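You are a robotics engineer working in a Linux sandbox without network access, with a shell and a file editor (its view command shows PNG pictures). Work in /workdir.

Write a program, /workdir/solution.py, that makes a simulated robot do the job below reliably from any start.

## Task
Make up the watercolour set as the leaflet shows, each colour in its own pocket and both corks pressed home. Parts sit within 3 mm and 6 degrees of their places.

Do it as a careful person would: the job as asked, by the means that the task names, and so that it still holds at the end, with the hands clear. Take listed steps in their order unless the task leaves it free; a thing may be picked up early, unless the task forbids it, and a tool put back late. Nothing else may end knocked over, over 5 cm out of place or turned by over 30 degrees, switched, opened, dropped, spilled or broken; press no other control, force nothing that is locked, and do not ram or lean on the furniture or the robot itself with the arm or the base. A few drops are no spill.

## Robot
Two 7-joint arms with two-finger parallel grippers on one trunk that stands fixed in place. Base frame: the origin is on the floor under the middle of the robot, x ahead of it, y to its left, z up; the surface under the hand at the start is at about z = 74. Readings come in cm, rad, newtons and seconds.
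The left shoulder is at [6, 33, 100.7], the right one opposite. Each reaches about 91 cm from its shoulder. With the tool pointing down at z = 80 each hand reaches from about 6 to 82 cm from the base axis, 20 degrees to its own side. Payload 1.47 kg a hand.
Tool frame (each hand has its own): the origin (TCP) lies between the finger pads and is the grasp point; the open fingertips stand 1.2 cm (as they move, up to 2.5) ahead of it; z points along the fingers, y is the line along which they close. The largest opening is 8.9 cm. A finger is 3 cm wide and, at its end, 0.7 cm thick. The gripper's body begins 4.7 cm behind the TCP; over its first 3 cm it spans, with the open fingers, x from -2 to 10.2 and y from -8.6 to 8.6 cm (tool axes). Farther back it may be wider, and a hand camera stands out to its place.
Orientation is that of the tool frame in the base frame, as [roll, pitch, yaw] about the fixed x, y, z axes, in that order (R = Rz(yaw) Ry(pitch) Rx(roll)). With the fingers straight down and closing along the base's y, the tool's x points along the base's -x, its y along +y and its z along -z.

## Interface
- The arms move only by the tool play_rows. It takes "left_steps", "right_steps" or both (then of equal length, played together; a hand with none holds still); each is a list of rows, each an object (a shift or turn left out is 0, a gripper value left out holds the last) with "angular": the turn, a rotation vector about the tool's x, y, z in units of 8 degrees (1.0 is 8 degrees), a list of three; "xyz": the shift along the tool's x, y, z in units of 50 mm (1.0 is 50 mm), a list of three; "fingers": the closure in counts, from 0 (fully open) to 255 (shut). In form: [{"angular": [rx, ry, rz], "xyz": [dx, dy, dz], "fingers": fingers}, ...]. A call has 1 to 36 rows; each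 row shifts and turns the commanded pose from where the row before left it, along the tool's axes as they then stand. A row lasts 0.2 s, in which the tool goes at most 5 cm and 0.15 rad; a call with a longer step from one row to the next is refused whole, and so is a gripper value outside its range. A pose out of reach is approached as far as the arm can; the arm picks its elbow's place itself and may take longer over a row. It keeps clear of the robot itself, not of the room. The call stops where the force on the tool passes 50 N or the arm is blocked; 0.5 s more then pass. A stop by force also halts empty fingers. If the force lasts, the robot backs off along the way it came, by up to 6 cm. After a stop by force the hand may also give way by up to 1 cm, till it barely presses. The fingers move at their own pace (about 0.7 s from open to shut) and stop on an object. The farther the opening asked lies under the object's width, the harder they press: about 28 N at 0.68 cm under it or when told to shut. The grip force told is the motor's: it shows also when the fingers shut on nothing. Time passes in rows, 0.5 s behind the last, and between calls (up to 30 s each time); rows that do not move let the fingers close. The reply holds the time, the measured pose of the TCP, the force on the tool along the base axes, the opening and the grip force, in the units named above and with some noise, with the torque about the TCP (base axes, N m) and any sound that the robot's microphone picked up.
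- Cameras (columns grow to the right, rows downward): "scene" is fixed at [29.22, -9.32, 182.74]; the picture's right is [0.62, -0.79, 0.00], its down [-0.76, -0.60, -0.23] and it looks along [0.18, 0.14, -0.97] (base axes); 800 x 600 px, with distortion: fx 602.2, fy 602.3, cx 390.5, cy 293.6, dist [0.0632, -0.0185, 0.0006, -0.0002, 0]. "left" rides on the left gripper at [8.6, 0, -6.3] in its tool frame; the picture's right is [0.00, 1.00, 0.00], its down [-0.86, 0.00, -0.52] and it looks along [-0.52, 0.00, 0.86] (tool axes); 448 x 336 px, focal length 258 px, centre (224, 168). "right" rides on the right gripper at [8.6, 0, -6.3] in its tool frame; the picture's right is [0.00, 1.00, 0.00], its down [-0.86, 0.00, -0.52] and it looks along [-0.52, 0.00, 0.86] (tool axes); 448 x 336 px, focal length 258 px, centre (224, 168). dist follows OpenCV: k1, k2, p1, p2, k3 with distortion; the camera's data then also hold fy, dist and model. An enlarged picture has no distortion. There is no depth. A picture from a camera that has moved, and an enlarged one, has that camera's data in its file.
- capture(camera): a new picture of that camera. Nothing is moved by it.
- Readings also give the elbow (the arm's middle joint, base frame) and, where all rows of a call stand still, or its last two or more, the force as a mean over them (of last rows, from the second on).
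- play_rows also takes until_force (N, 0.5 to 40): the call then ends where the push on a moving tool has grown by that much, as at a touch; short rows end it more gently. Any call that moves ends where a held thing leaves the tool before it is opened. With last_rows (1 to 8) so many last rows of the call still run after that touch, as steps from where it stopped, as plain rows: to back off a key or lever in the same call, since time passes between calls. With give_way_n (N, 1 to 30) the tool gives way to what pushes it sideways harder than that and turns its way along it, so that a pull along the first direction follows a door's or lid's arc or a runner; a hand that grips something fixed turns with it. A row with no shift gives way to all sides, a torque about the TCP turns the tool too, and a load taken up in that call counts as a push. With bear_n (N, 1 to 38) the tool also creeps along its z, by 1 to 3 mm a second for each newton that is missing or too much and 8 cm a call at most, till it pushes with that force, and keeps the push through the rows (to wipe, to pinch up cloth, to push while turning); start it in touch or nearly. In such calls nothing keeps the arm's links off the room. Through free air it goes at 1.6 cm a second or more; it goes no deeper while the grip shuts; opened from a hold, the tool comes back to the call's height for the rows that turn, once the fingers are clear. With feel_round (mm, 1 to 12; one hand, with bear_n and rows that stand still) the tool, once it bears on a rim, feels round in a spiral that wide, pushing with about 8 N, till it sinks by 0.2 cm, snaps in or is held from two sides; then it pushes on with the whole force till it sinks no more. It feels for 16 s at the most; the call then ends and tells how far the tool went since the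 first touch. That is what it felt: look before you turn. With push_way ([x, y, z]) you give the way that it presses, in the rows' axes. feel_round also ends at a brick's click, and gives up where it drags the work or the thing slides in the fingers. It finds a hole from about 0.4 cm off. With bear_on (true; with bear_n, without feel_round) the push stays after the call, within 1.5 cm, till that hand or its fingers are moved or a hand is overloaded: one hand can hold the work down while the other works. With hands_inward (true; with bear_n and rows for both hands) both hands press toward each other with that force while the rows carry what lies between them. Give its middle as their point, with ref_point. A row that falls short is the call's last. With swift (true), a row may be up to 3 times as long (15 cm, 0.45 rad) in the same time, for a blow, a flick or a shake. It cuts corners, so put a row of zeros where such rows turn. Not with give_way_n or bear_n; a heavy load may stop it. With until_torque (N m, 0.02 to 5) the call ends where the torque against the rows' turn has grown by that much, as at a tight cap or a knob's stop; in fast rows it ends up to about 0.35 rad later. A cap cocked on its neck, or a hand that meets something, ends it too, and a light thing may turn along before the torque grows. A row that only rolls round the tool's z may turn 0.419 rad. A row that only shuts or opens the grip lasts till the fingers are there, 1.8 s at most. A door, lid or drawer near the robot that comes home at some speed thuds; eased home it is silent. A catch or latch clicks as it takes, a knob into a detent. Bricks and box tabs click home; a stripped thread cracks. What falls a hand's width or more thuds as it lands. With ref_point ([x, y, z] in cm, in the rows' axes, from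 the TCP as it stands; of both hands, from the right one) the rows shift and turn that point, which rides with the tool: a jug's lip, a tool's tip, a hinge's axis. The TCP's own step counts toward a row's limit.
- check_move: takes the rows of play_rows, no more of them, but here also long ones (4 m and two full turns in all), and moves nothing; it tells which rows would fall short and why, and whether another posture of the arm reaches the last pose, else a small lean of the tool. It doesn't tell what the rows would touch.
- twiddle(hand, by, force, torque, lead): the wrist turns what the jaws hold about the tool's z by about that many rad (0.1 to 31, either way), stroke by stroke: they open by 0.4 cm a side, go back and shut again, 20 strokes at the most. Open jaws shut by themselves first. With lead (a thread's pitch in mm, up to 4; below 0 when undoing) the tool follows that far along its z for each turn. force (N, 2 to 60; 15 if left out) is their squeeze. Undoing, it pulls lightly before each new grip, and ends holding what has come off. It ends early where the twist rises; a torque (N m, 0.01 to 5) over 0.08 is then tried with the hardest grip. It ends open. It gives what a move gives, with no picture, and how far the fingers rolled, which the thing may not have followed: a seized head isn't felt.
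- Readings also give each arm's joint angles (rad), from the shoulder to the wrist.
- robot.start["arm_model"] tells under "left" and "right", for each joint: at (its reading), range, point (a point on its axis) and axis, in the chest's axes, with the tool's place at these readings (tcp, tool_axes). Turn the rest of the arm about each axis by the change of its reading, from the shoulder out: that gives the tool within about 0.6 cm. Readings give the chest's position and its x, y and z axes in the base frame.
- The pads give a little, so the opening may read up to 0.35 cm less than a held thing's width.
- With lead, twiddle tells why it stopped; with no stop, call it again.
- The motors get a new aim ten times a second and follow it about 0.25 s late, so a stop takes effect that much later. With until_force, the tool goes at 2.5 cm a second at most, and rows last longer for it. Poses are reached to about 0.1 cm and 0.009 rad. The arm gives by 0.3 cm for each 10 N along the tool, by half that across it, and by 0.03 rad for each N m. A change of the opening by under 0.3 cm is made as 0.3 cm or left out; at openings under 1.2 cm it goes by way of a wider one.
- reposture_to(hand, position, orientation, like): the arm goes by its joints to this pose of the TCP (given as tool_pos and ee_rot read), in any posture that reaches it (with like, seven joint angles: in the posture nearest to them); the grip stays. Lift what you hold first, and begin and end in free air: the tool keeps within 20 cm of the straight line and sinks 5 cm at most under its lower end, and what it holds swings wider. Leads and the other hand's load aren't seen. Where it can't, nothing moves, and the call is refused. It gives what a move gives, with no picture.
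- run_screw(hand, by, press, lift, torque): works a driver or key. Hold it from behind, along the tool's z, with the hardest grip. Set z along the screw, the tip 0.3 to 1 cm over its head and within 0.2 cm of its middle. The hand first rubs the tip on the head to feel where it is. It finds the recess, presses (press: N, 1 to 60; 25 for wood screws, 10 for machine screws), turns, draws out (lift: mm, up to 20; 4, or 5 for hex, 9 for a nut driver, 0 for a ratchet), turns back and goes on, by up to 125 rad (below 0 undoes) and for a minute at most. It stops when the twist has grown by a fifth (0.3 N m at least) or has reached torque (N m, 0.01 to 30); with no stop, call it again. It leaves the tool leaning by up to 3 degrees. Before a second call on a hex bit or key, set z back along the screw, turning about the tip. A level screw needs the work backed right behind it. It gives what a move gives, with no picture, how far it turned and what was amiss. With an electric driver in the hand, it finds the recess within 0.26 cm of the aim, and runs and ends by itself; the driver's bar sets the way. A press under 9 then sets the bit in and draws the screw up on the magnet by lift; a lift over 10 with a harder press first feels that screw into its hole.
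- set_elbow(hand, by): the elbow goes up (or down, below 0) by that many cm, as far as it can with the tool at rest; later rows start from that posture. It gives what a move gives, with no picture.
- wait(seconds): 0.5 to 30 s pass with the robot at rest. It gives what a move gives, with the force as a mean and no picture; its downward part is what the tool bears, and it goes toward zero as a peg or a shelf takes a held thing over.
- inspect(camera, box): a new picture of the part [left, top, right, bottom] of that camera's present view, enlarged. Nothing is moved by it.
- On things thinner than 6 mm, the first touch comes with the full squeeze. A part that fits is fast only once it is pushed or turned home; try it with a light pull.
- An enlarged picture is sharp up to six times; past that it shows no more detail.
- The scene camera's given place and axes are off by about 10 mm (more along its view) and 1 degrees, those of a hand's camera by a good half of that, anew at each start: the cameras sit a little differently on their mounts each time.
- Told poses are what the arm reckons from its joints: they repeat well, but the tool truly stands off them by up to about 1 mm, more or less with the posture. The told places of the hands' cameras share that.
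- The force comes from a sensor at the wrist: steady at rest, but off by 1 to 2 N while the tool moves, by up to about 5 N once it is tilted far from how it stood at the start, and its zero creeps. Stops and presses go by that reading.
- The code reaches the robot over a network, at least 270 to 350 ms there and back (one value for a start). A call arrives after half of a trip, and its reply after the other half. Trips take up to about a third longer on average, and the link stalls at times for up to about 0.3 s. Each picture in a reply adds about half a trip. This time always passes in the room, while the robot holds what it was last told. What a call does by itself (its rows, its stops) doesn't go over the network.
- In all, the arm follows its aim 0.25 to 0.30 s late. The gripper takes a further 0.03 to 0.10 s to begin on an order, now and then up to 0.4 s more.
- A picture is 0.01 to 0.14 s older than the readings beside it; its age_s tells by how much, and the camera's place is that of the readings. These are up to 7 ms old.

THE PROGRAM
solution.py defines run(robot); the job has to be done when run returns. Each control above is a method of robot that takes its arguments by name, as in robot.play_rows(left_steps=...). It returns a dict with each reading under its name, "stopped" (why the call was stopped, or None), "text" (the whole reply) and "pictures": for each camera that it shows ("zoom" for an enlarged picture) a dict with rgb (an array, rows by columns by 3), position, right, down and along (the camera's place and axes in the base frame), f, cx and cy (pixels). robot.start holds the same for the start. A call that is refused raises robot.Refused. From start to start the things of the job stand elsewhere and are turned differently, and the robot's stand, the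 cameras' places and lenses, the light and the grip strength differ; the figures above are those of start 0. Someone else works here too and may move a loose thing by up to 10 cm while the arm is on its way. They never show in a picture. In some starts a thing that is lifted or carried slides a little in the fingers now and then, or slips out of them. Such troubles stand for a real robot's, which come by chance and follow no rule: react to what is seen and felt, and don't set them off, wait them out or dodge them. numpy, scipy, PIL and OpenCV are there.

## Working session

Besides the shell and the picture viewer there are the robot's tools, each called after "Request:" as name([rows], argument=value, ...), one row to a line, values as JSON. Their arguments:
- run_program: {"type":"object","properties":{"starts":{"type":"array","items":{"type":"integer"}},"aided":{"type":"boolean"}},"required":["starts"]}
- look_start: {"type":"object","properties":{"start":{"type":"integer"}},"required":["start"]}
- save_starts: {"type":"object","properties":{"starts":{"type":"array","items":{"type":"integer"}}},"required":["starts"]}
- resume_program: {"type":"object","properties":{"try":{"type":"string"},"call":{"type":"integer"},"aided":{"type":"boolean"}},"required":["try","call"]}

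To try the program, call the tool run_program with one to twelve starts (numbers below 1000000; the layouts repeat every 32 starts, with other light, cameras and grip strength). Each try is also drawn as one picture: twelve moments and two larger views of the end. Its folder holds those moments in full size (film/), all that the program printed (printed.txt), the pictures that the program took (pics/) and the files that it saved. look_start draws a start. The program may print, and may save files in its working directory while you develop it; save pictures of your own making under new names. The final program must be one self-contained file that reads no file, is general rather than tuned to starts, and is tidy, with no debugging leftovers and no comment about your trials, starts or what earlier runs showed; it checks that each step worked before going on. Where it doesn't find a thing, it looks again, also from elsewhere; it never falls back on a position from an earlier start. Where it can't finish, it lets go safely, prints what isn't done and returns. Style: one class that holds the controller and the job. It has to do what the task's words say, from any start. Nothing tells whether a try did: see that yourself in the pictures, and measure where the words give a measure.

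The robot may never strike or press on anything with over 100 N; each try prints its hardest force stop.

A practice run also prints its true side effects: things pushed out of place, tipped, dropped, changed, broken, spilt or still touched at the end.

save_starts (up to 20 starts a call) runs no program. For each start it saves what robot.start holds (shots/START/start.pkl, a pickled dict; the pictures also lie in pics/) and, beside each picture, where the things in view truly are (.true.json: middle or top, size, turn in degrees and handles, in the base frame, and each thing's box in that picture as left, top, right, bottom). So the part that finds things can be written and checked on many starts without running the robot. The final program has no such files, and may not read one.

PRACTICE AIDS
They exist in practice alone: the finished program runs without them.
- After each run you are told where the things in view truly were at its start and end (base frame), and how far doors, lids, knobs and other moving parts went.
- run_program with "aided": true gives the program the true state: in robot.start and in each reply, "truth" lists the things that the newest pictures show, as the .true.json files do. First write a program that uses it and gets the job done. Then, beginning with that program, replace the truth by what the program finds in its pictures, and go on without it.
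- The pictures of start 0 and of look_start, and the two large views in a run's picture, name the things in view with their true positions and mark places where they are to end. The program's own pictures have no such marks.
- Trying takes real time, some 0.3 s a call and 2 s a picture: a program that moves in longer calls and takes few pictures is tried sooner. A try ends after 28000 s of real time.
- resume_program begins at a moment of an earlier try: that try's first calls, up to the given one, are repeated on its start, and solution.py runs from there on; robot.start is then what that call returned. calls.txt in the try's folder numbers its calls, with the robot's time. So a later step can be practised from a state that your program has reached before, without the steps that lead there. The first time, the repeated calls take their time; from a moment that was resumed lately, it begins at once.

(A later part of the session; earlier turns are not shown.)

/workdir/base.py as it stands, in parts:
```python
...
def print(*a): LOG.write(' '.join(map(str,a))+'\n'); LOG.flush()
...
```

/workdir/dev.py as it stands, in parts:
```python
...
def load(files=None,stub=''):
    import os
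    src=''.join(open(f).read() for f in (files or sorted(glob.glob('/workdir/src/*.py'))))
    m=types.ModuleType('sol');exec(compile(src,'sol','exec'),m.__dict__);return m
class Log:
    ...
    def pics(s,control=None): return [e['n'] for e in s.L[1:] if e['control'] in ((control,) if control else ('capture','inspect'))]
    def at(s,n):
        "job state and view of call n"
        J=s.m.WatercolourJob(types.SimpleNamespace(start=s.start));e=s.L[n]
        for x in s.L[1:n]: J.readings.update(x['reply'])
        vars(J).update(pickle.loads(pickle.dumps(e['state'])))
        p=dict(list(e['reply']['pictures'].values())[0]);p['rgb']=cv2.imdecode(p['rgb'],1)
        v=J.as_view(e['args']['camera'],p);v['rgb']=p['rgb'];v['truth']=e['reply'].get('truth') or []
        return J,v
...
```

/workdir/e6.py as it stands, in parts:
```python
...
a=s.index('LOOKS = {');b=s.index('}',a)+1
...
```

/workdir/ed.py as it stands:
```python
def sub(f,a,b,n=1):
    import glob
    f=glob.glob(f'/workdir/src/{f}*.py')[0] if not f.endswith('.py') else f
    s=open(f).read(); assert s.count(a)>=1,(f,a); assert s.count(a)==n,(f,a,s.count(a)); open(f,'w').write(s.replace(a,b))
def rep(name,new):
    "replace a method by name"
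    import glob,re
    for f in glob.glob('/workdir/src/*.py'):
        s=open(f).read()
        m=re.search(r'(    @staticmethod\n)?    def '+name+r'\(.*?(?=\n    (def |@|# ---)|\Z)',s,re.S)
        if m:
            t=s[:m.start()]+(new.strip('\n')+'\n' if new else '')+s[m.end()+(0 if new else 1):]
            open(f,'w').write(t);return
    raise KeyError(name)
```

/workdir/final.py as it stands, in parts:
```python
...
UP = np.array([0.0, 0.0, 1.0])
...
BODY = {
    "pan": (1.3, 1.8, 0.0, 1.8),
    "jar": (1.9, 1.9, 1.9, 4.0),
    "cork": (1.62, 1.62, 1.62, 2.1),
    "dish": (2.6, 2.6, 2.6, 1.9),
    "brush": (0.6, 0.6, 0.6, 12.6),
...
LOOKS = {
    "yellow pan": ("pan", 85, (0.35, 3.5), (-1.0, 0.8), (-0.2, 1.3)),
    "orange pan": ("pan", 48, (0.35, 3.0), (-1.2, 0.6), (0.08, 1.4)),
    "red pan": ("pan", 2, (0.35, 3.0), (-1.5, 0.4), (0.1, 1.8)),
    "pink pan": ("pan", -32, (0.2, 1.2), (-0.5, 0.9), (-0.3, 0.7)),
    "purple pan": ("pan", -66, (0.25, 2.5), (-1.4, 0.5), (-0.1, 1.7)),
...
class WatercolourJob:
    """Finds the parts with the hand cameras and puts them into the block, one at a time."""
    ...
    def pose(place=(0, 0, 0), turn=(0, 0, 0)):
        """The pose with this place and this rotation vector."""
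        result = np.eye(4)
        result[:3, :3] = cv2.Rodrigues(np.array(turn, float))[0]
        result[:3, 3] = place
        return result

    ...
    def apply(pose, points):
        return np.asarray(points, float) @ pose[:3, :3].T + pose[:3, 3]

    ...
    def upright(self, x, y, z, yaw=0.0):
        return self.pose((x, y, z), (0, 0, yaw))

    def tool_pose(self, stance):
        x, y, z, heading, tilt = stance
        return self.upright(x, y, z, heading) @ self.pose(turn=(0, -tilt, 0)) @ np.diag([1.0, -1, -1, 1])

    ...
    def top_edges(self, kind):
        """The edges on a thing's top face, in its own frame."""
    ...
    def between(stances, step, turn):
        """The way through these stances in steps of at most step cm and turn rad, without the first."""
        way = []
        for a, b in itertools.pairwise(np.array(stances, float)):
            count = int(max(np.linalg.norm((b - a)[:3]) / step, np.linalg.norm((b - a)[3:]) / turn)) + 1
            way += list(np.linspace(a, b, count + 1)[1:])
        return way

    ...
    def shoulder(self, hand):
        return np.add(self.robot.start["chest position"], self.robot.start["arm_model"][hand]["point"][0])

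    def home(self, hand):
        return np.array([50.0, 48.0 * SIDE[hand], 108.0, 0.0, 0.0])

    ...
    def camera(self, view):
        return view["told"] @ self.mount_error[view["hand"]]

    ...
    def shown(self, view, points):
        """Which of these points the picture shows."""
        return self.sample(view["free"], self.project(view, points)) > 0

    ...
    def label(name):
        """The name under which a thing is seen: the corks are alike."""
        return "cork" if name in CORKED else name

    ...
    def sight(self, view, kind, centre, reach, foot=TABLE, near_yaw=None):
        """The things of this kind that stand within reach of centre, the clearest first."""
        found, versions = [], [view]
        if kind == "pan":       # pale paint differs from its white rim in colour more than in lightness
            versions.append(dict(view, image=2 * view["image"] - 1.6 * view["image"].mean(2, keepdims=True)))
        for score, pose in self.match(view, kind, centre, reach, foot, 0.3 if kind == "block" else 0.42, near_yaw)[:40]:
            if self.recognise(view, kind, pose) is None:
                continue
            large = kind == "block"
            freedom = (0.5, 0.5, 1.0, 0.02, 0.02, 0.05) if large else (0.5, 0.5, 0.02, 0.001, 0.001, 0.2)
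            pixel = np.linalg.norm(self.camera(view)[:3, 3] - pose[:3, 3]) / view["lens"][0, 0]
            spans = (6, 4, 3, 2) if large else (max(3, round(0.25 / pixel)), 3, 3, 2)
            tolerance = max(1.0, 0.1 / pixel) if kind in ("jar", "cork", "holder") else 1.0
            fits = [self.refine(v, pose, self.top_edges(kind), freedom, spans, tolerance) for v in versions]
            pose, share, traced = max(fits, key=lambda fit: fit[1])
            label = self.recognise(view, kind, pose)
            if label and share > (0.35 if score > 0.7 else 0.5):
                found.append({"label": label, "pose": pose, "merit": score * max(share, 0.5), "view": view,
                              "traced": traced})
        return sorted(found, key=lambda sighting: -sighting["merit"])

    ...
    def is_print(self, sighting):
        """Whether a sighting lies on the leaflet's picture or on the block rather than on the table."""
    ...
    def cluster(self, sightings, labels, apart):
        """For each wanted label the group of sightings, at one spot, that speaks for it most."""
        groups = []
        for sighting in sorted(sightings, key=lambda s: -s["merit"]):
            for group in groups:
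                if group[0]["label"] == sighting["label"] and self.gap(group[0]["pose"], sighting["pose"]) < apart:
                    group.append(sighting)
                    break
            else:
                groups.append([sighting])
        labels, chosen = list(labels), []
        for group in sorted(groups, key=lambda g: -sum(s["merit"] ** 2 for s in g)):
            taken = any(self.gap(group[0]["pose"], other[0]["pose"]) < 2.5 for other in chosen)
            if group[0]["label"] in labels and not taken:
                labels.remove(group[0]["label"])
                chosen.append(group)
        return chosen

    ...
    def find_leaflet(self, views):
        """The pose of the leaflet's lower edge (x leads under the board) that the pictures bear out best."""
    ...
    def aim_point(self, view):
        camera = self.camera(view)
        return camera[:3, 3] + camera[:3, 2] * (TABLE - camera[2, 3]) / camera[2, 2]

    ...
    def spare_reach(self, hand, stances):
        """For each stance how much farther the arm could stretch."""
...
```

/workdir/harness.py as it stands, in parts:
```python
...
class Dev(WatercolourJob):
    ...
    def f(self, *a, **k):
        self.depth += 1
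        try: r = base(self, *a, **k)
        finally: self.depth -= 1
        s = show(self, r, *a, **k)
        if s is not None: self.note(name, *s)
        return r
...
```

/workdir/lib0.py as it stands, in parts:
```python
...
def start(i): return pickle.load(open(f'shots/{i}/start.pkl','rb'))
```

View /tmp/s.png

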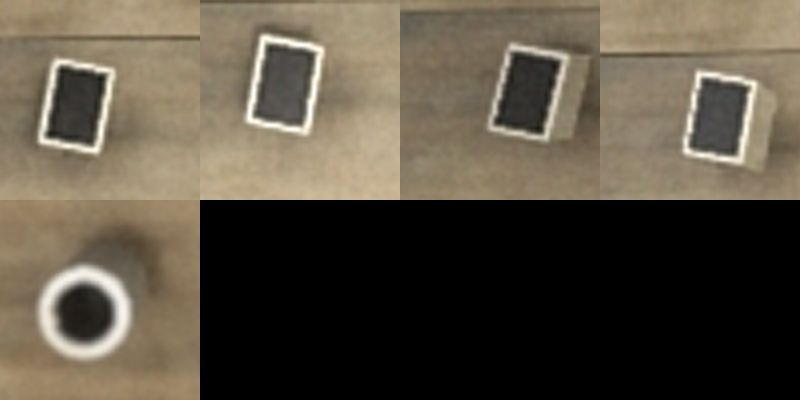

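```bash
cd /workdir && cat > /tmp/e.py <<'EOF'
from ed import *
rep('scan','''
    def scan(self, view, centre, reach):
        """The loose things that stand within reach of centre; of two readings of one shape, the clearer."""
        found, tops = [], []
        sightings = [s for kind in ("pan", "jar", "cork", "dish", "holder") for s in self.sight(view, kind, centre, reach)]
        for sighting in sorted(sightings, key=lambda s: -s["score"]):
            top = self.apply(sighting["pose"], BODY[LOOKS[sighting["label"]][0]][3] * UP) - self.camera(view)[:3, 3]
            apart = all(np.linalg.norm(np.cross(top, other)) > 1.8 * np.linalg.norm(other) for other in tops)
            if apart and sighting["merit"] > 0.3 and not self.is_print(sighting):
                found.append(sighting)
                tops.append(top)
        return found
''')
sub('60','''"merit": score * max(share, 0.5), "view": view,
                              "traced": traced})''','''"score": score, "merit": score * max(share, 0.5),
                              "view": view, "traced": traced})''')
sub('60','''-sum(s["merit"] ** 2 for s in g)''','''-sum((s["merit"] * s["score"]) ** 2 for s in g)''')
EOF
python3 /tmp/e.py; cat > t34.py <<'EOF'
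from dev import *
import sys
m=load()
NM={'yellow':'yellow pan','orange':'orange pan','red':'red pan','pink':'pink pan','purple':'purple pan','blue':'blue pan','green':'green pan','black':'black pan','teal':'teal jar','grey':'grey jar','mixing':'dish','drilled':'holder','cork':'cork'}
for run in sys.argv[1:]:
    G=Log(run,m);P=G.pics();J,_=G.at(P[9]);V=[G.at(n)[1] for n in P[:8]]
    T={(NM[t['name'].split()[0]],*t['centre'][:2]) for v in V for t in v['truth'] if t['name'].split()[0] in NM}
    S=[s for v in V for s in J.scan(v,J.aim_point(v),36)]
    ok=lambda s:any(l==s['label'] and np.hypot(x-s['pose'][0,3],y-s['pose'][1,3])<2.5 for l,x,y in T)
    W={}
    for s in S:
        if ok(s): W.setdefault(s['label'],[]).append((s['merit']*s['score'])**2)
    groups=J.cluster(S,[J.label(n) for n in m.PARTS]+['holder'],3.0)
    print(run,len(groups),'wrong',[g[0]['label'] for g in groups if not ok(g[0])],'weakest',sorted((round(sum(w),2),len(w),l) for l,w in W.items())[:2],'false',[(s['label'],round(s['score'],2),round(s['merit'],2),s['pose'][:2,3].round()) for s in S if not ok(s)],flush=True)
EOF
(python3 t34.py 014_start0 014_start2 012_start11 012_start18 012_start21 012_start8 > /tmp/a.txt &  python3 t34.py 012_start9 011_start4 011_start5 010_start1 010_start17 010_start3 > /tmp/b.txt; wait); cat /tmp/a.txt /tmp/b.txt | sed 's/np.float64//g; s/array//g' | cut -c1-600
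```

```text
014_start0 14 wrong [] weakest [((0.14), 2, 'holder'), ((0.2), 1, 'grey jar')] false [('black pan', 0.56, (0.38), ([ 42., -32.])), ('black pan', 0.5, (0.38), ([66.,  1.])), ('orange pan', 0.56, (0.49), ([76., -9.])), ('green pan', 0.48, (0.31), ([62.,  1.]))]
014_start2 14 wrong [] weakest [((0.21), 2, 'grey jar'), ((0.47), 6, 'holder')] false [('orange pan', 0.56, (0.35), ([ 64., -21.])), ('black pan', 0.53, (0.37), ([45., 31.])), ('green pan', 0.61, (0.4), ([ 52., -18.])), ('green pan', 0.49, (0.32), ([ 53., -16.]))]
012_start11 13 wrong ['red pan', 'holder'] weakest [((0.89), 2, 'dish'), ((1.42), 5, 'pink pan')] false [('orange pan', 0.56, (0.35), ([64.,  8.])), ('orange pan', 0.61, (0.54), ([90., 28.])), ('red pan', 0.59, (0.48), ([101.,  16.])), ('orange pan', 0.55, (0.37), ([64.,  9.])), ('pink pan', 0.55, (0.43), ([100.,  14.])), ('orange pan', 0.53, (0.42), ([88.,  6.])), ('pink pan', 0.5, (0.33), ([84.,  7.])), ('orange pan', 0.48, (0.41), ([90., 24.])), ('orange pan', 0.63, (0.5), ([83., -2.])), ('black pan', 0.6, (0.51), ([64.,  9.])), ('orange pan', 0.6, (0.4), ([88., 10.])), ('yellow pan', 0.59,
012_start18 14 wrong [] weakest [((0.45), 5, 'holder'), ((1.14), 3, 'grey jar')] false [('purple pan', 0.62, (0.53), ([95., 28.])), ('pink pan', 0.56, (0.43), ([90.,  8.])), ('cork', 0.55, (0.35), ([98., 26.])), ('black pan', 0.53, (0.39), ([93., 21.])), ('orange pan', 0.5, (0.37), ([92., 16.])), ('orange pan', 0.66, (0.44), ([94.,  9.])), ('pink pan', 0.6, (0.4), ([90.,  9.])), ('orange pan', 0.59, (0.5), ([88., -3.])), ('pink pan', 0.54, (0.45), ([94., 29.])), ('grey jar', 0.88, (0.7), ([55., -4.])), ('cork', 0.66, (0.5), ([91., -3.])), ('pink pan', 0.61, (0.45), ([89.,  8.])), ('orange pan'
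012_start21 14 wrong [] weakest [((0.37), 3, 'holder'), ((0.67), 2, 'grey jar')] false [('yellow pan', 0.65, (0.51), ([96.,  4.])), ('pink pan', 0.54, (0.38), ([93.,  3.])), ('yellow pan', 0.54, (0.38), ([92., -1.])), ('green pan', 0.54, (0.38), ([95., -6.])), ('orange pan', 0.52, (0.37), ([92., -8.])), ('orange pan', 0.57, (0.53), ([ 91., -27.])), ('orange pan', 0.55, (0.44), ([ 96., -12.])), ('orange pan', 0.66, (0.52), ([ 96., -15.])), ('cork', 0.64, (0.41), ([ 96., -28.])), ('orange pan', 0.63, (0.54), ([96.,  7.])), ('black pan', 0.55, (0.43), ([100.,  12.])), ('red pan', 0.52, (0.42), ([
012_start8 14 wrong [] weakest [((0.28), 2, 'grey jar'), ((0.51), 1, 'pink pan')] false [('black pan', 0.48, (0.35), ([36., 32.])), ('yellow pan', 0.51, (0.39), ([82., 11.])), ('orange pan', 0.58, (0.46), ([85.,  4.])), ('orange pan', 0.52, (0.34), ([86., 35.])), ('orange pan', 0.52, (0.31), ([ 64., -13.])), ('orange pan', 0.5, (0.31), ([ 66., -12.])), ('black pan', 0.49, (0.3), ([ 60., -37.])), ('pink pan', 0.6, (0.42), ([82., 15.])), ('orange pan', 0.57, (0.35), ([85.,  6.])), ('black pan', 0.55, (0.34), ([ 91., -12.])), ('orange pan', 0.5, (0.38), ([85.,  9.])), ('orange pan', 0.45, (0.34),
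012_start9 14 wrong [] weakest [((0.24), 1, 'orange pan'), ((0.42), 1, 'grey jar')] false [('grey jar', 0.61, (0.35), ([39.,  7.])), ('black pan', 0.46, (0.36), ([54.,  6.])), ('cork', 0.56, (0.35), ([ 86., -11.])), ('orange pan', 0.53, (0.34), ([ 82., -10.])), ('orange pan', 0.53, (0.4), ([82., 11.])), ('cork', 0.51, (0.41), ([84., 14.])), ('cork', 0.51, (0.37), ([85.,  2.])), ('cork', 0.65, (0.38), ([39.,  5.])), ('black pan', 0.48, (0.31), ([45., 32.])), ('orange pan', 0.58, (0.41), ([82., -9.])), ('orange pan', 0.56, (0.48), ([85.,  4.])), ('cork', 0.48, (0.32), ([83., 17.]))]
011_start4 14 wrong [] weakest [((0.27), 1, 'teal jar'), ((0.44), 1, 'dish')] false [('black pan', 0.48, (0.4), ([36., 29.])), ('orange pan', 0.55, (0.36), ([78.,  2.])), ('orange pan', 0.49, (0.36), ([72.,  2.]))]
011_start5 14 wrong [] weakest [((0.15), 1, 'grey jar'), ((0.34), 3, 'holder')] false [('orange pan', 0.53, (0.33), ([52.,  9.])), ('orange pan', 0.5, (0.32), ([63.,  8.])), ('orange pan', 0.58, (0.51), ([80.,  4.])), ('orange pan', 0.48, (0.42), ([99.,  6.])), ('black pan', 0.46, (0.34), ([65., 24.])), ('pink pan', 0.58, (0.37), ([ 77., -16.])), ('orange pan', 0.55, (0.45), ([ 76., -27.])), ('green pan', 0.58, (0.41), ([ 51., -42.])), ('orange pan', 0.51, (0.42), ([ 79., -22.])), ('red pan', 0.5, (0.32), ([ 61., -40.])), ('orange pan', 0.67, (0.51), ([ 79., -15.])), ('orange pan', 0.62, (0.47
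010_start1 14 wrong [] weakest [((0.45), 3, 'holder'), ((0.53), 1, 'yellow pan')] false [('black pan', 0.56, (0.33), ([ 71., -15.])), ('orange pan', 0.55, (0.37), ([84.,  7.])), ('green pan', 0.56, (0.34), ([ 50., -17.])), ('red pan', 0.56, (0.32), ([ 59., -22.])), ('green pan', 0.59, (0.42), ([ 51., -16.]))]
010_start17 14 wrong [] weakest [((0.09), 1, 'dish'), ((0.12), 2, 'holder')] false [('black pan', 0.56, (0.38), ([54., 12.])), ('black pan', 0.51, (0.32), ([44., 32.])), ('orange pan', 0.6, (0.41), ([69.,  2.])), ('black pan', 0.58, (0.39), ([ 47., -13.])), ('orange pan', 0.56, (0.46), ([75., -3.])), ('green pan', 0.54, (0.32), ([ 48., -24.])), ('yellow pan', 0.48, (0.4), ([76.,  3.])), ('orange pan', 0.51, (0.35), ([ 52., -36.])), ('black pan', 0.58, (0.5), ([ 49., -14.]))]
010_start3 14 wrong [] weakest [((0.32), 3, 'holder'), ((0.67), 3, 'dish')] false [('black pan', 0.49, (0.33), ([63.,  5.])), ('orange pan', 0.68, (0.64), ([ 67., -26.])), ('orange pan', 0.62, (0.55), ([ 70., -26.])), ('green pan', 0.59, (0.42), ([ 53., -46.])), ('orange pan', 0.51, (0.33), ([ 68., -27.])), ('yellow pan', 0.54, (0.43), ([80., 10.]))]
```

```bash
cd /workdir && cat > t34.py <<'EOF'
from dev import *
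import sys
m=load()
NM={'yellow':'yellow pan','orange':'orange pan','red':'red pan','pink':'pink pan','purple':'purple pan','blue':'blue pan','green':'green pan','black':'black pan','teal':'teal jar','grey':'grey jar','mixing':'dish','drilled':'holder','cork':'cork'}
out=[]
for run in sys.argv[2:]:
    G=Log(run,m);P=G.pics();J,_=G.at(P[18]);V=[G.at(n)[1] for n in P[:18]]
    J.leaflet=J.find_leaflet([v for v in V[:8] if J.aim_point(v)[0]>60])
    T={(NM[t['name'].split()[0]],*t['centre'][:2]) for v in V for t in v['truth'] if t['name'].split()[0] in NM}
    for i,v in enumerate(V):
        S=J.scan(v,J.aim_point(v),36 if i<8 else 26)
        ok=lambda s:any(l==s['label'] and np.hypot(x-s['pose'][0,3],y-s['pose'][1,3])<2.5 for l,x,y in T)
        out+=[(run,i,s['label'],ok(s),s['score'],s['merit']/s['score'],s['pose'][:2,3]) for s in S]
        for l,x,y in T:
            top=J.apply(J.upright(x,y,74),J.top_edges(m.LOOKS[l][0])[:,:3])
            if J.shown(v,top).all() and np.hypot(*(J.aim_point(v)[:2]-(x,y)))<(36 if i<8 else 26) and not any(s['label']==l and np.hypot(x-s['pose'][0,3],y-s['pose'][1,3])<2.5 for s in S): out.append((run,i,l,None,0,0,np.array([x,y])))
pickle.dump(out,open(sys.argv[1],'wb'))
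EOF
(python3 t34.py /tmp/a.pkl 014_start0 014_start2 012_start11 012_start18 012_start21 012_start8 &  python3 t34.py /tmp/b.pkl 012_start9 011_start4 011_start5 010_start1 010_start17 010_start3; wait); cat > t35.py <<'EOF'
from dev import *
m=load();O=pickle.load(open('/tmp/a.pkl','rb'))+pickle.load(open('/tmp/b.pkl','rb'))
for k in ('pan','jar','cork','dish','holder'):
  for hi in (True,False):
    A=[o for o in O if m.LOOKS[o[2]][0]==k and (o[1]<8)==hi]
    t=np.array([o[4:6] for o in A if o[3]]);f=np.array([o[4:6] for o in A if o[3] is not None and not o[3]]).reshape(-1,2)
    print(k,hi,'true',len(t),'missed',sum(o[3] is None for o in A),'score',np.percentile(t[:,0],[5,25,50]),'share',np.percentile(t[:,1],[5,25,50]),'false',len(f),np.sort(f[:,0])[-4:],f[np.argsort(f[:,0])[-4:],1])
print([(o[0],o[1],o[2],round(o[4],2),o[6].round()) for o in O if o[3] is not None and not o[3] and o[4]>0.68])
for r in sorted({o[0] for o in O}):
    W={}
    for o in O:
        if o[0]==r and o[3] is not False and not (o[3] is not None and not o[3]): W.setdefault(o[2],[]).append(o[4])
    print(r,sorted((round(max(w),2),sum(x>0 for x in w),len(w),l) for l,w in W.items())[:3])
EOF
python3 t35.py | sed 's/np.float64//g; s/array//g'
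```

```text
pan True true 335 missed 3 score [0.59 0.82 0.85] share [0.79 1.   1.  ] false 52 [0.6  0.61 0.62 0.68] [0.74 0.91 0.65 0.94]
pan False true 364 missed 0 score [0.53 0.83 0.87] share [0.78 1.   1.  ] false 86 [0.62 0.62 0.66 0.67] [0.79 0.74 0.88 0.91]
jar True true 74 missed 3 score [0.61 0.79 0.86] share [0.52 0.69 0.78] false 4 [0.53 0.57 0.6  0.87] [0.67 0.66 0.59 0.75]
jar False true 53 missed 7 score [0.62 0.81 0.86] share [0.53 0.65 0.74] false 10 [0.83 0.85 0.91 0.96] [0.64 0.81 0.92 0.64]
cork True true 76 missed 1 score [0.61 0.71 0.74] share [0.9  0.97 1.  ] false 2 [0.45 0.65] [0.69 0.56]
cork False true 82 missed 0 score [0.54 0.73 0.76] share [0.89 0.94 0.97] false 5 [0.45 0.47 0.57 0.58] [0.81 0.81 0.56 0.69]
dish True true 35 missed 0 score [0.59 0.82 0.85] share [0.6  0.76 0.79] false 0 [] []
dish False true 27 missed 1 score [0.62 0.83 0.88] share [0.54 0.78 1.  ] false 0 [] []
holder True true 46 missed 3 score [0.47 0.52 0.6 ] share [0.79 0.88 0.91] false 2 [0.49 0.52] [0.85 0.84]
holder False true 11 missed 1 score [0.49 0.56 0.58] share [0.81 0.89 0.93] false 3 [0.45 0.53 0.54] [0.74 0.61 0.7 ]
[('012_start18', 6, 'grey jar', 0.87, ([55., -5.])), ('011_start4', 8, 'grey jar', 0.96, ([ 46., -35.])), ('010_start1', 8, 'grey jar', 0.91, ([ 50., -17.])), ('010_start17', 8, 'grey jar', 0.83, ([ 48., -26.])), ('010_start17', 17, 'grey jar', 0.85, ([ 48., -26.]))]
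010_start1 [(0.73, 4, 4, 'holder'), (0.82, 6, 6, 'grey jar'), (0.84, 2, 2, 'yellow pan')]
010_start17 [(0.64, 5, 6, 'holder'), (0.71, 1, 1, 'dish'), (0.85, 2, 2, 'black pan')]
010_start3 [(0.72, 3, 4, 'holder'), (0.8, 10, 10, 'cork'), (0.83, 3, 3, 'black pan')]
011_start4 [(0.7, 8, 9, 'holder'), (0.8, 3, 3, 'pink pan'), (0.82, 3, 5, 'teal jar')]
011_start5 [(0.63, 3, 4, 'holder'), (0.7, 1, 1, 'grey jar'), (0.81, 13, 13, 'cork')]
012_start11 [(0.74, 2, 2, 'holder'), (0.84, 15, 16, 'cork'), (0.85, 9, 9, 'pink pan')]
012_start18 [(0.76, 7, 7, 'holder'), (0.77, 7, 7, 'cork'), (0.85, 4, 4, 'black pan')]
012_start21 [(0.76, 3, 3, 'holder'), (0.8, 15, 15, 'cork'), (0.85, 3, 3, 'green pan')]
012_start8 [(0.71, 8, 8, 'holder'), (0.8, 3, 3, 'grey jar'), (0.83, 2, 2, 'green pan')]
012_start9 [(0.71, 5, 5, 'holder'), (0.83, 5, 5, 'red pan'), (0.84, 3, 3, 'black pan')]
014_start0 [(0.61, 3, 3, 'holder'), (0.81, 22, 22, 'cork'), (0.84, 3, 3, 'pink pan')]
014_start2 [(0.75, 6, 6, 'holder'), (0.83, 6, 6, 'cork'), (0.84, 2, 2, 'yellow pan')]
```

```bash
cd /workdir && cat > t36.py <<'EOF'
from dev import *
from scipy.spatial.transform import Rotation as R
m=load();C,start=pickle.load(open('/tmp/calls.pkl','rb'));J=m.WatercolourJob(types.SimpleNamespace(start=start))
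def fk(hand,q):
    model=start['arm_model'][hand];F=J.pose(start['chest position']);P=[];A=[]
    for ax,pt,at,a in zip(model['axis'],model['point'],model['at'],q):
        P.append(J.apply(F,pt));A.append(F[:3,:3]@ax)
        F=F@J.pose(pt)@J.pose(turn=np.multiply(ax,a-at))@J.pose(np.negative(pt))
    T=J.pose(model['tcp']);T[:3,:3]=np.transpose(model['tool_axes']);T=F@T
    P,A=np.array(P),np.array(A)
    return T,np.vstack([np.cross(A,T[:3,3]-P).T/100,A.T]),P
def track(hand,q,poses,W=np.ones(7)):
    q=np.array(q)
    for G in poses:
        for _ in range(3):
            T,Jc,_=fk(hand,q);e=np.r_[(G-T)[:3,3]/100,R.from_matrix(G[:3,:3]@T[:3,:3].T).as_rotvec()]
            Jw=Jc*W;q=q+W*(Jw.T@np.linalg.solve(Jw@Jw.T+1e-5*np.eye(6),e))
    return q
if __name__=='__main__':
  prev=dict(start);n=0
  for e in C[:330]:
    r=e['reply']
    if e['control']=='play_rows':
        hand='left' if 'left_steps' in e['args'] else 'right';rows=e['args'][hand+'_steps']
        if len(rows)>7 and not r['stopped'] and 'until_force' not in e['args'] and 'short' not in r['text']:
            q0=prev[hand+'_joint angles'];T=fk(hand,q0)[0];poses=[]
            for row in rows:
                a=np.array(row.get('xyz',[0,0,0]))*5;b=np.radians(row.get('angular',[0,0,0]))*8
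                poses+=[T@J.pose(a*.5,b*.5)];T=T@J.pose(a,b);poses.append(T)
            q=track(hand,q0,poses);q1=np.array(r[hand+'_joint angles'])
            n+=1
            if n%2: print(e['n'],hand[0],len(rows),np.array(q0),q1,'err',q-q1)
    prev.update(r)
EOF
python3 t36.py | head -60
```

```text
1 l 8 [ 1.07 -0.47 -0.4   2.09 -0.18  1.48 -2.42] [ 0.99 -0.51 -0.88  1.92 -0.38  1.56 -2.96] err [-0.04  0.02  0.02  0.    0.02 -0.01 -0.02]
13 l 11 [-1.54  0.56  2.4   2.22 -0.89  1.12  1.18] [-1.64  0.81  1.92  1.71 -0.77  1.72  0.27] err [ 0.01  0.02  0.01 -0.   -0.02  0.02  0.01]
22 r 19 [-1.57  0.56  2.42  2.23 -0.88  1.1   1.18] [-0.34  0.79  1.37  1.69 -0.8   1.35 -0.48] err [-0.01  0.01  0.01 -0.   -0.01 -0.   -0.  ]
26 r 10 [-1.32  0.67  1.8   2.44 -0.91  0.53  0.23] [-0.3   0.65  1.05  1.58 -0.58  1.26  0.85] err [-0.   -0.    0.01  0.01 -0.   -0.    0.  ]
30 r 10 [ 0.03  0.34  0.91  1.87 -0.81  1.31  2.12] [-0.42  0.12  0.89  2.05 -0.11  1.02  2.18] err [ 0.01 -0.01 -0.02  0.    0.01 -0.01 -0.01]
35 l 18 [-1.65  0.81  1.92  1.71 -0.77  1.72  0.27] [-0.13  0.91  1.4   1.58 -0.9   1.43 -0.32] err [-0.   -0.02 -0.02  0.01  0.01 -0.01 -0.  ]
39 l 10 [-1.05  0.74  1.78  2.4  -1.15  0.64  0.59] [-0.19  0.73  1.15  1.55 -0.68  1.31  1.05] err [-0.01  0.01  0.02  0.   -0.01  0.    0.01]
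43 l 10 [ 0.24  0.5   0.94  1.69 -0.87  1.49  2.27] [-0.38  0.15  1.04  2.04 -0.16  1.03  2.4 ] err [ 0.   -0.   -0.    0.    0.   -0.   -0.01]
51 l 15 [-0.1   1.12  0.9   1.1  -0.83  1.27  0.63] [-0.8   1.49  1.26  2.23 -3.04  0.33  1.45] err [ 0.04 -0.14 -0.01 -0.   -0.16 -0.01  0.29]
60 r 15 [-1.82  0.48  1.81  1.74 -0.47  1.53  0.04] [-1.82 -0.21  2.27  2.1   0.2   0.91  1.41] err [-0.03  0.01  0.04 -0.   -0.01  0.01  0.01]
64 r 19 [-1.46 -0.92  2.4   1.62 -0.4   1.42  2.24] [-1.78 -0.31  2.25  2.01  0.3   0.95 -0.21] err [ 0. -0. -0.  0.  0. -0.  0.]
72 r 11 [-1.75 -0.36  2.28  2.2   0.39  0.7   0.23] [-2.    0.26  1.96  2.71 -0.5   0.54  0.78] err [ 0.06 -0.02 -0.07  0.01 -0.01 -0.02  0.01]
78 r 11 [-2.2   0.87  2.38  2.59 -0.76  1.04  0.59] [-2.2   0.39  2.18  2.57 -0.42  0.86  1.08] err [ 0.01  0.02 -0.    0.01 -0.02 -0.    0.01]
82 r 21 [-1.64 -0.04  2.7   2.83 -1.2   1.22  2.86] [ 1.32 -0.66 -1.21  2.54 -0.74  1.02 -0.18] err [-2.89  1.9   3.07 -0.06 -0.4   0.46  0.3 ]
89 r 8 [-0.01 -1.58 -1.78  3.16 -0.87  0.75 -1.05] [ 1.32 -1.65 -1.92  2.62 -1.02  0.52 -1.01] err [ 0.    0.02  0.    0.    0.01 -0.01  0.  ]
97 r 12 [ 2.77 -0.8  -2.12  1.64 -0.44  1.5   0.64] [ 1.68 -0.43 -1.11  2.26 -0.57  0.82  0.41] err [ 0.   -0.   -0.   -0.   -0.01  0.01  0.01]
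101 r 12 [ 1.29  0.55 -1.1   1.87  0.56  1.07  1.18] [ 1.64  1.33 -1.17  1.41  0.07  1.41  1.88] err [ 0.    0.01 -0.    0.    0.01  0.   -0.01]
105 r 12 [ 1.    0.45 -0.71  1.79  0.34  1.02 -0.23] [ 0.1   0.6   0.28  2.85  0.02 -1.45 -0.17] err [-0.55  0.22  0.54 -0.    0.04 -0.01 -0.44]
110 r 16 [ 0.68  1.17 -0.05  0.58  2.56 -1.65 -1.17] [ 0.08  1.04  0.7   0.81  2.54 -1.44 -2.88] err [ 0.07 -0.02 -0.22 -0.03  0.18  0.02 -0.08]
118 r 12 [-1.74 -0.12  2.46  2.25  2.12 -0.29 -1.72] [-1.23 -1.16  2.56  1.47  2.82 -1.41 -0.76] err [-0.02  0.02  0.04  0.01 -0.03  0.    0.02]
125 r 16 [ 2.73 -1.39 -1.11  1.72  1.81 -1.65 -3.06] [ 2.9  -0.8  -1.71  1.6   2.03 -1.48 -1.43] err [-0.01 -0.28  0.26  0.03 -0.27 -0.25  0.11]
130 r 15 [ 3.05 -0.97 -1.92  1.54  1.97 -1.65 -0.6 ] [ 2.81 -1.11 -1.7   1.44  2.04 -1.52 -2.42] err [-0.02 -0.11  0.14  0.03 -0.13 -0.09  0.06]
136 r 15 [ 3.06 -0.63 -2.02  2.41  2.   -1.65 -0.11] [ 2.04 -1.02 -1.5   2.19  2.07 -1.32 -2.09] err [ 0.01 -0.17  0.07  0.02 -0.11 -0.14  0.09]
144 r 12 [ 2.82 -0.76 -2.31  2.96  0.86 -1.52 -0.11] [ 2.3  -1.13 -1.88  1.84  2.29 -1.33 -2.03] err [ 0.    0.02 -0.02 -0.    0.02  0.01 -0.02]
150 r 12 [ 1.69 -0.75 -1.06  2.24  2.22 -1.19 -2.18] [ 2.1  -0.73 -1.82  1.96  2.35 -1.12 -1.64] err [-0.01 -0.    0.01  0.01 -0.01 -0.    0.01]
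154 r 21 [ 1.86  1.01 -0.83  2.4   2.57 -0.63 -0.57] [ 2.12 -1.08 -1.55  2.02  2.03 -1.38 -2.91] err [ 1.77  0.54 -2.64 -0.09  1.66  0.38 -1.51]
162 r 14 [ 2.14 -1.24 -1.8   1.73  2.25 -1.36 -1.74] [ 2.04 -0.89 -2.16  3.04  0.26 -1.39 -0.75] err [-0.   -0.01  0.01 -0.    0.01 -0.   -0.01]
168 r 14 [ 1.8  -0.94 -1.16  2.16  2.04 -1.35 -2.09] [ 1.59  0.87 -0.61  2.42  2.19 -0.73 -0.24] err [ 0.02  0.01 -0.01 -0.    0.01  0.01 -0.01]
172 r 10 [ 2.2  -0.94 -1.75  1.83  2.16 -1.28 -2.32] [-0.64 -0.49  0.87  2.89  2.39  0.17 -1.97] err [ 1.81  0.02 -1.84  0.24 -1.54 -0.87  1.22]
180 r 13 [ 2.5  -1.15 -2.19  1.34  2.53 -1.47 -2.39] [ 2.03 -0.91 -2.13  2.99  0.28 -1.36 -0.78] err [ 0.99  0.42 -0.99  0.03 -0.28  0.1   0.77]
186 r 14 [ 1.77 -0.69 -1.31  2.03  2.22 -1.16 -2.29] [ 1.35  0.75 -0.34  2.48  2.   -0.92 -0.05] err [ 0.01 -0.   -0.01 -0.    0.01  0.01 -0.  ]
190 r 10 [ 2.25 -0.68 -1.97  1.86  2.43 -1.09 -2.5 ] [-0.53 -0.55  0.81  2.95  2.38  0.15 -1.92] err [-0.1  -0.09  0.17  0.04 -0.13  0.08  0.24]
198 r 12 [ 2.44 -1.14 -2.02  1.56  2.28 -1.46 -2.51] [ 2.   -0.94 -2.09  2.99  0.32 -1.36 -0.82] err [ 3.35  1.66 -3.34  0.02 -0.09  0.05  0.27]
204 r 14 [ 1.76 -0.72 -1.27  2.06  2.2  -1.18 -2.26] [ 1.39  0.74 -0.35  2.49  2.03 -0.92 -0.05] err [ 0.01  0.01 -0.01 -0.    0.    0.01 -0.01]
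210 r 14 [ 1.31 -2.02 -1.04  2.62  1.72 -1.3  -3.06] [ 2.07 -1.02 -1.68  2.1   2.03 -1.22 -2.01] err [-0.01 -0.38  0.19  0.04 -0.26 -0.33  0.14]
232 r 9 [ 2.56 -1.49 -1.46  1.94  1.68 -1.65 -3.06] [ 2.48 -1.1  -1.64  2.24  1.92 -1.23 -2.01] err [-0.   -0.34  0.14  0.02 -0.2  -0.3   0.09]
258 r 10 [ 2.6  -1.5  -1.46  1.93  1.69 -1.65 -3.07] [ 2.48 -1.09 -1.65  2.24  1.92 -1.22 -2.01] err [-0.01 -0.35  0.14  0.02 -0.21 -0.32  0.09]
284 r 10 [ 2.6  -1.5  -1.45  1.93  1.68 -1.65 -3.06] [ 2.48 -1.09 -1.64  2.24  1.92 -1.23 -2.02] err [-0.01 -0.35  0.14  0.02 -0.21 -0.31  0.1 ]
297 l 17 [-0.39  0.98  0.9   1.39 -0.8   1.15  0.64] [-0.17  1.27  1.21  1.59 -1.16  0.53 -0.14] err [ 0.   -0.02 -0.01  0.01  0.02 -0.02 -0.01]
302 r 11 [-1.83  0.47  1.81  1.74 -0.45  1.52  0.03] [-1.43  0.18  1.75  2.12 -0.28  0.76  0.2 ] err [-0.01 -0.    0.   -0.    0.01 -0.   -0.  ]
306 r 11 [-1.91 -0.68  1.97  1.88  0.48  1.03  1.33] [-1.73 -1.38  1.96  1.4   0.12  1.41  1.87] err [ 0.  0.  0.  0. -0. -0. -0.]
310 r 12 [-2.33 -0.5   2.39  1.8   0.4   1.   -0.27] [-1.11 -1.38  1.89  2.81  3.06  0.89 -1.59] err [-1.94  0.72  1.31  0.01 -3.06 -2.39  1.55]
317 r 8 [-2.09 -0.8   2.57  1.8   2.42 -0.58 -1.16] [-1.18 -0.95  1.83  2.72  2.41  0.22 -1.05] err [-0.    0.   -0.    0.    0.01  0.   -0.01]
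323 r 19 [ 0.81 -0.04 -0.78  2.    3.07 -0.83 -3.04] [ 0.9   1.23 -0.48  1.23  2.72 -1.51 -0.73] err [-0.13 -0.06  0.26  0.04 -0.2  -0.05  0.15]
328 r 15 [-2.22  0.69  2.71  3.04  1.51 -0.61 -1.26] [-0.66  1.12  1.03  1.4   2.54 -1.47 -2.26] err [-0.   -0.01 -0.    0.01  0.    0.01  0.  ]
```

```bash
cd /workdir && cat > t37.py <<'EOF'
from t36 import *
hand='left';q0=np.array([-1.83,0.47,1.82,1.75,-0.46,1.52,0.04]);home=J.home(hand)
import sys
for tilt in map(float,sys.argv[1:]):
  print('tilt',tilt,'cols offsets -90..90; cell: j4 j5 j6')
  for r,ang in ((35,0),(45,0),(55,0),(65,0),(75,0),(40,-45),(50,-45),(60,-45),(70,-45)):
    p=J.shoulder(hand)[:2]+r*np.array([np.cos(np.radians(ang)),np.sin(np.radians(ang))]);s=''
    for off in (-90,-60,-30,0,30,60,90):
        g=np.r_[p,77,np.radians(ang+off),np.radians(tilt)]
        if J.spare_reach(hand,[g])[0]<0.5: s+='       --       |';continue
        up=g+np.r_[0,0,14,0,0];mid=up*np.r_[1,1,1,1,0]+np.r_[0,0,0,0,np.radians(min(tilt,20))]
        q=track(hand,q0,[J.tool_pose(x) for x in J.between([home,up,g],4,0.13)])
        s+='%4.1f %5.1f %5.2f|'%(q[3],q[4],q[5])
    print(r,ang,s)
EOF
python3 t37.py 57 45 -33
```

```text
tilt 57.0 cols offsets -90..90; cell: j4 j5 j6
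35 0  2.4  -0.9  1.14| 2.7  -1.2  0.60| 3.0  -0.8 -0.76| 3.0  -3.2  0.85| 2.9  -2.2  0.89| 2.6  -1.4  1.01| 2.4  -0.9  1.16|
45 0  2.0  -0.8  1.10| 2.4  -1.0  0.47| 2.7  -0.7 -0.75| 2.7   0.0 -1.31| 2.6  -2.2  0.73| 2.4  -1.4  0.87| 2.0  -0.8  1.11|
55 0  1.6  -0.7  1.16| 2.1  -0.9  0.49| 2.3  -0.8 -0.64| 2.4  -0.3 -1.12| 2.2  -2.2  0.47| 2.1  -1.1  0.64| 1.7  -0.5  1.08|
65 0  1.0  -0.6  1.33| 1.7  -0.8  0.59| 1.9  -1.0 -0.42| 1.9  -2.8  0.49| 1.9  -2.2  0.96| 1.7  -0.1  0.44| 1.1  -0.0  1.24|
75 0        --       | 1.1  -0.7  0.78| 1.5  -1.0 -0.00| 1.4  -2.6  0.26| 1.5  -2.0  0.74| 1.0  -1.6  1.24|       --       |
40 -45  2.2  -0.7  1.05| 2.6  -1.0  0.42| 2.8  -0.7 -0.75| 2.8   0.1 -1.49| 2.7  -2.2  0.92| 2.5  -1.5  1.13| 2.2  -1.1  1.35|
50 -45  1.9  -0.6  1.08| 2.3  -0.8  0.40| 2.5  -0.7 -0.65| 4.6   0.4  0.36| 2.4  -2.2  0.76| 2.2  -1.5  1.01| 1.8  -1.0  1.31|
60 -45  1.4  -0.6  1.20| 1.9  -0.7  0.48| 2.2  -0.7 -0.47| 8.4  -6.1 -13.97| 2.0  -2.1  0.55| 1.8  -1.3  0.85| 1.4  -0.8  1.31|
70 -45        --       | 1.4  -0.6  0.63| 1.8  -0.8 -0.21| 1.8   0.4 -0.77| 1.6  -1.4 -0.16| 1.4  -0.9  0.73|       --       |
tilt 45.0 cols offsets -90..90; cell: j4 j5 j6
35 0  2.4  -1.0  1.06| 2.7  -1.2  0.54| 2.7   8.0  9.44| 2.9  -2.9  0.55| 2.8  -2.2  0.58| 2.7  -1.4  0.76| 2.5  -0.8  0.95|
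45 0  2.1  -0.8  1.03| 2.4  -1.1  0.45| 2.7  -0.7 -0.57|22.2  -8.1 92.13| 2.5  -2.2  0.41| 2.4  -1.3  0.62| 2.1  -0.6  0.90|
55 0  1.7  -0.8  1.09| 2.1  -0.9  0.50| 2.3  -0.9 -0.43| 2.4   0.2 -0.68| 2.1  -2.1  0.09| 2.1  -0.7  0.41| 1.8  -0.2  0.91|
65 0  1.1  -0.7  1.25| 1.7  -0.8  0.62| 1.9  -1.1 -0.08| 1.8  -2.3  0.21| 1.8  -1.9  0.67| 1.6  -1.6  1.14| 1.1  -1.2  1.51|
75 0        --       | 1.1  -0.7  0.83| 1.4  -1.0  0.24| 1.4  -1.7  0.14| 1.4  -1.7  0.65| 1.0  -1.4  1.14|       --       |
40 -45  2.3  -0.8  0.95| 2.6  -1.0  0.33| 2.8  -0.6 -0.60| 2.9   0.3 -1.11| 2.7  -2.2  0.57| 2.5  -1.4  0.82| 2.3  -0.9  1.07|
50 -45  1.9  -0.7  0.99| 2.3  -0.8  0.37| 2.5  -0.6 -0.45| 2.6   0.3 -0.82| 2.3  -2.1  0.43| 2.2  -1.3  0.73| 1.9  -0.8  1.07|
60 -45  1.5  -0.6  1.11| 1.9  -0.7  0.48| 2.2  -0.6 -0.25| 1.9   3.1  0.12| 2.0  -1.8  0.09| 1.9  -1.0  0.61| 1.5  -0.6  1.10|
70 -45        --       | 1.4  -0.6  0.66| 1.7  -0.7  0.01| 1.7   1.0 -0.46| 1.8  -0.2 -0.04| 1.4  -0.4  0.61|       --       |
tilt -33.0 cols offsets -90..90; cell: j4 j5 j6
35 0  2.5  -1.1  1.10| 2.3  -0.9  1.31| 2.1  -0.7  1.39| 2.1  -0.5  1.33| 2.2  -0.3  1.16| 2.4  -0.1  0.90| 2.6   0.3  0.59|
45 0  2.1  -1.3  1.37| 1.9  -1.1  1.53| 1.7  -0.8  1.59| 1.6  -0.6  1.54| 1.7  -0.4  1.35| 2.0  -0.2  1.04| 2.2   0.0  0.66|
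55 0  1.7  -1.4  1.48| 1.4  -1.1  1.67| 1.1  -0.9  1.80| 1.0  -0.7  1.81| 1.1  -0.5  1.61| 1.5  -0.3  1.25| 1.8  -0.1  0.81|
65 0  1.2  -1.4  1.54|       --       |       --       |       --       |       --       |       --       | 1.3  -0.2  1.05|
75 0        --       |       --       |       --       |       --       |       --       |       --       |       --       |
40 -45  2.4  -0.4  0.64| 2.2   0.0  0.95| 2.0   0.3  1.22| 1.9   0.5  1.38| 1.9   0.7  1.41| 2.1   0.9  1.31| 2.3   1.1  1.08|
50 -45  1.9  -1.3  1.35| 1.7  -1.1  1.57| 1.4  -0.9  1.68| 1.4  -0.6  1.66| 1.5  -0.4  1.47| 1.7  -0.3  1.14| 2.0   1.2  1.28|
60 -45  1.5  -1.4  1.51| 1.1  -1.2  1.74|       --       |       --       |       --       | 1.1  -0.3  1.41| 1.6  -0.2  0.92|
70 -45  0.7  -1.4  1.60|       --       |       --       |       --       |       --       |       --       | 0.8  -0.3  1.27|
```

```bash
cd /workdir && cat > t38.py <<'EOF'
from dev import *
import sys
for run in sys.argv[1:]:
    L=pickle.load(open(f'runs/{run}/log.pkl','rb'))
    Q=np.array([e['reply'][h+'_joint angles'] for e in L[5:] for h in ('left','right') if h+'_joint angles' in e['reply']])
    print(run,Q.min(0),Q.max(0),np.sort(Q[:,5])[[0,4,10]])
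EOF
python3 t38.py 012_start11 012_start18 012_start21 012_start8 012_start9 011_start4 011_start5 010_start1 010_start17 010_start3 007_start30
```

```text
012_start11 [-2.37 -0.44  0.58  1.41 -1.16  0.55 -0.6 ] [-0.    0.99  2.42  2.43  0.31  1.72  2.3 ] [0.55 0.59 0.8 ]
012_start18 [-2.31 -0.37  0.24  0.79 -1.71  0.22 -0.96] [0.1  1.39 2.42 2.41 0.23 1.72 2.32] [0.22 0.51 0.62]
012_start21 [-2.77 -1.14  0.69  0.79 -1.39  0.56 -1.62] [0.2  1.38 2.67 2.39 0.86 1.72 2.32] [0.56 0.58 0.69]
012_start8 [-2.66 -1.14  0.3   0.72 -2.54  0.32 -1.36] [0.17 1.47 2.61 2.51 0.84 1.73 2.33] [0.32 0.37 0.55]
012_start9 [-2.52 -1.22  0.38  0.83 -1.34  0.03 -1.51] [0.22 1.38 2.68 2.77 1.02 1.72 2.29] [0.03 0.26 0.56]
011_start4 [-2.48 -1.31  0.5   0.85 -1.73  0.27 -1.4 ] [0.32 1.6  2.54 2.49 1.2  2.26 2.33] [0.27 0.39 0.61]
011_start5 [-2.61 -1.13  0.21  0.88 -1.17  0.04 -1.68] [0.32 1.28 2.69 2.7  0.85 1.72 2.35] [0.04 0.31 0.46]
010_start1 [-2.31 -0.39  0.09  0.81 -1.39  0.43 -1.2 ] [0.58 1.42 2.42 2.58 0.25 1.73 2.33] [0.43 0.49 0.56]
010_start17 [-2.39 -1.23  0.56  0.9  -1.15  0.36 -1.69] [0.26 1.28 2.5  2.77 0.8  1.72 2.36] [0.36 0.48 0.56]
010_start3 [-2.59 -1.15  0.25  0.99 -1.09  0.56 -1.52] [0.36 1.19 2.66 2.56 0.9  1.72 2.42] [0.56 0.57 0.61]Traceback (most recent call last):
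  File "/workdir/t38.py", line 5, in <module>
    Q=np.array([e['reply'][h+'_joint angles'] for e in L[5:] for h in ('left','right') if h+'_joint angles' in e['reply']])
                                                                                                               ~^^^^^^^^^
KeyError: 'reply'
```

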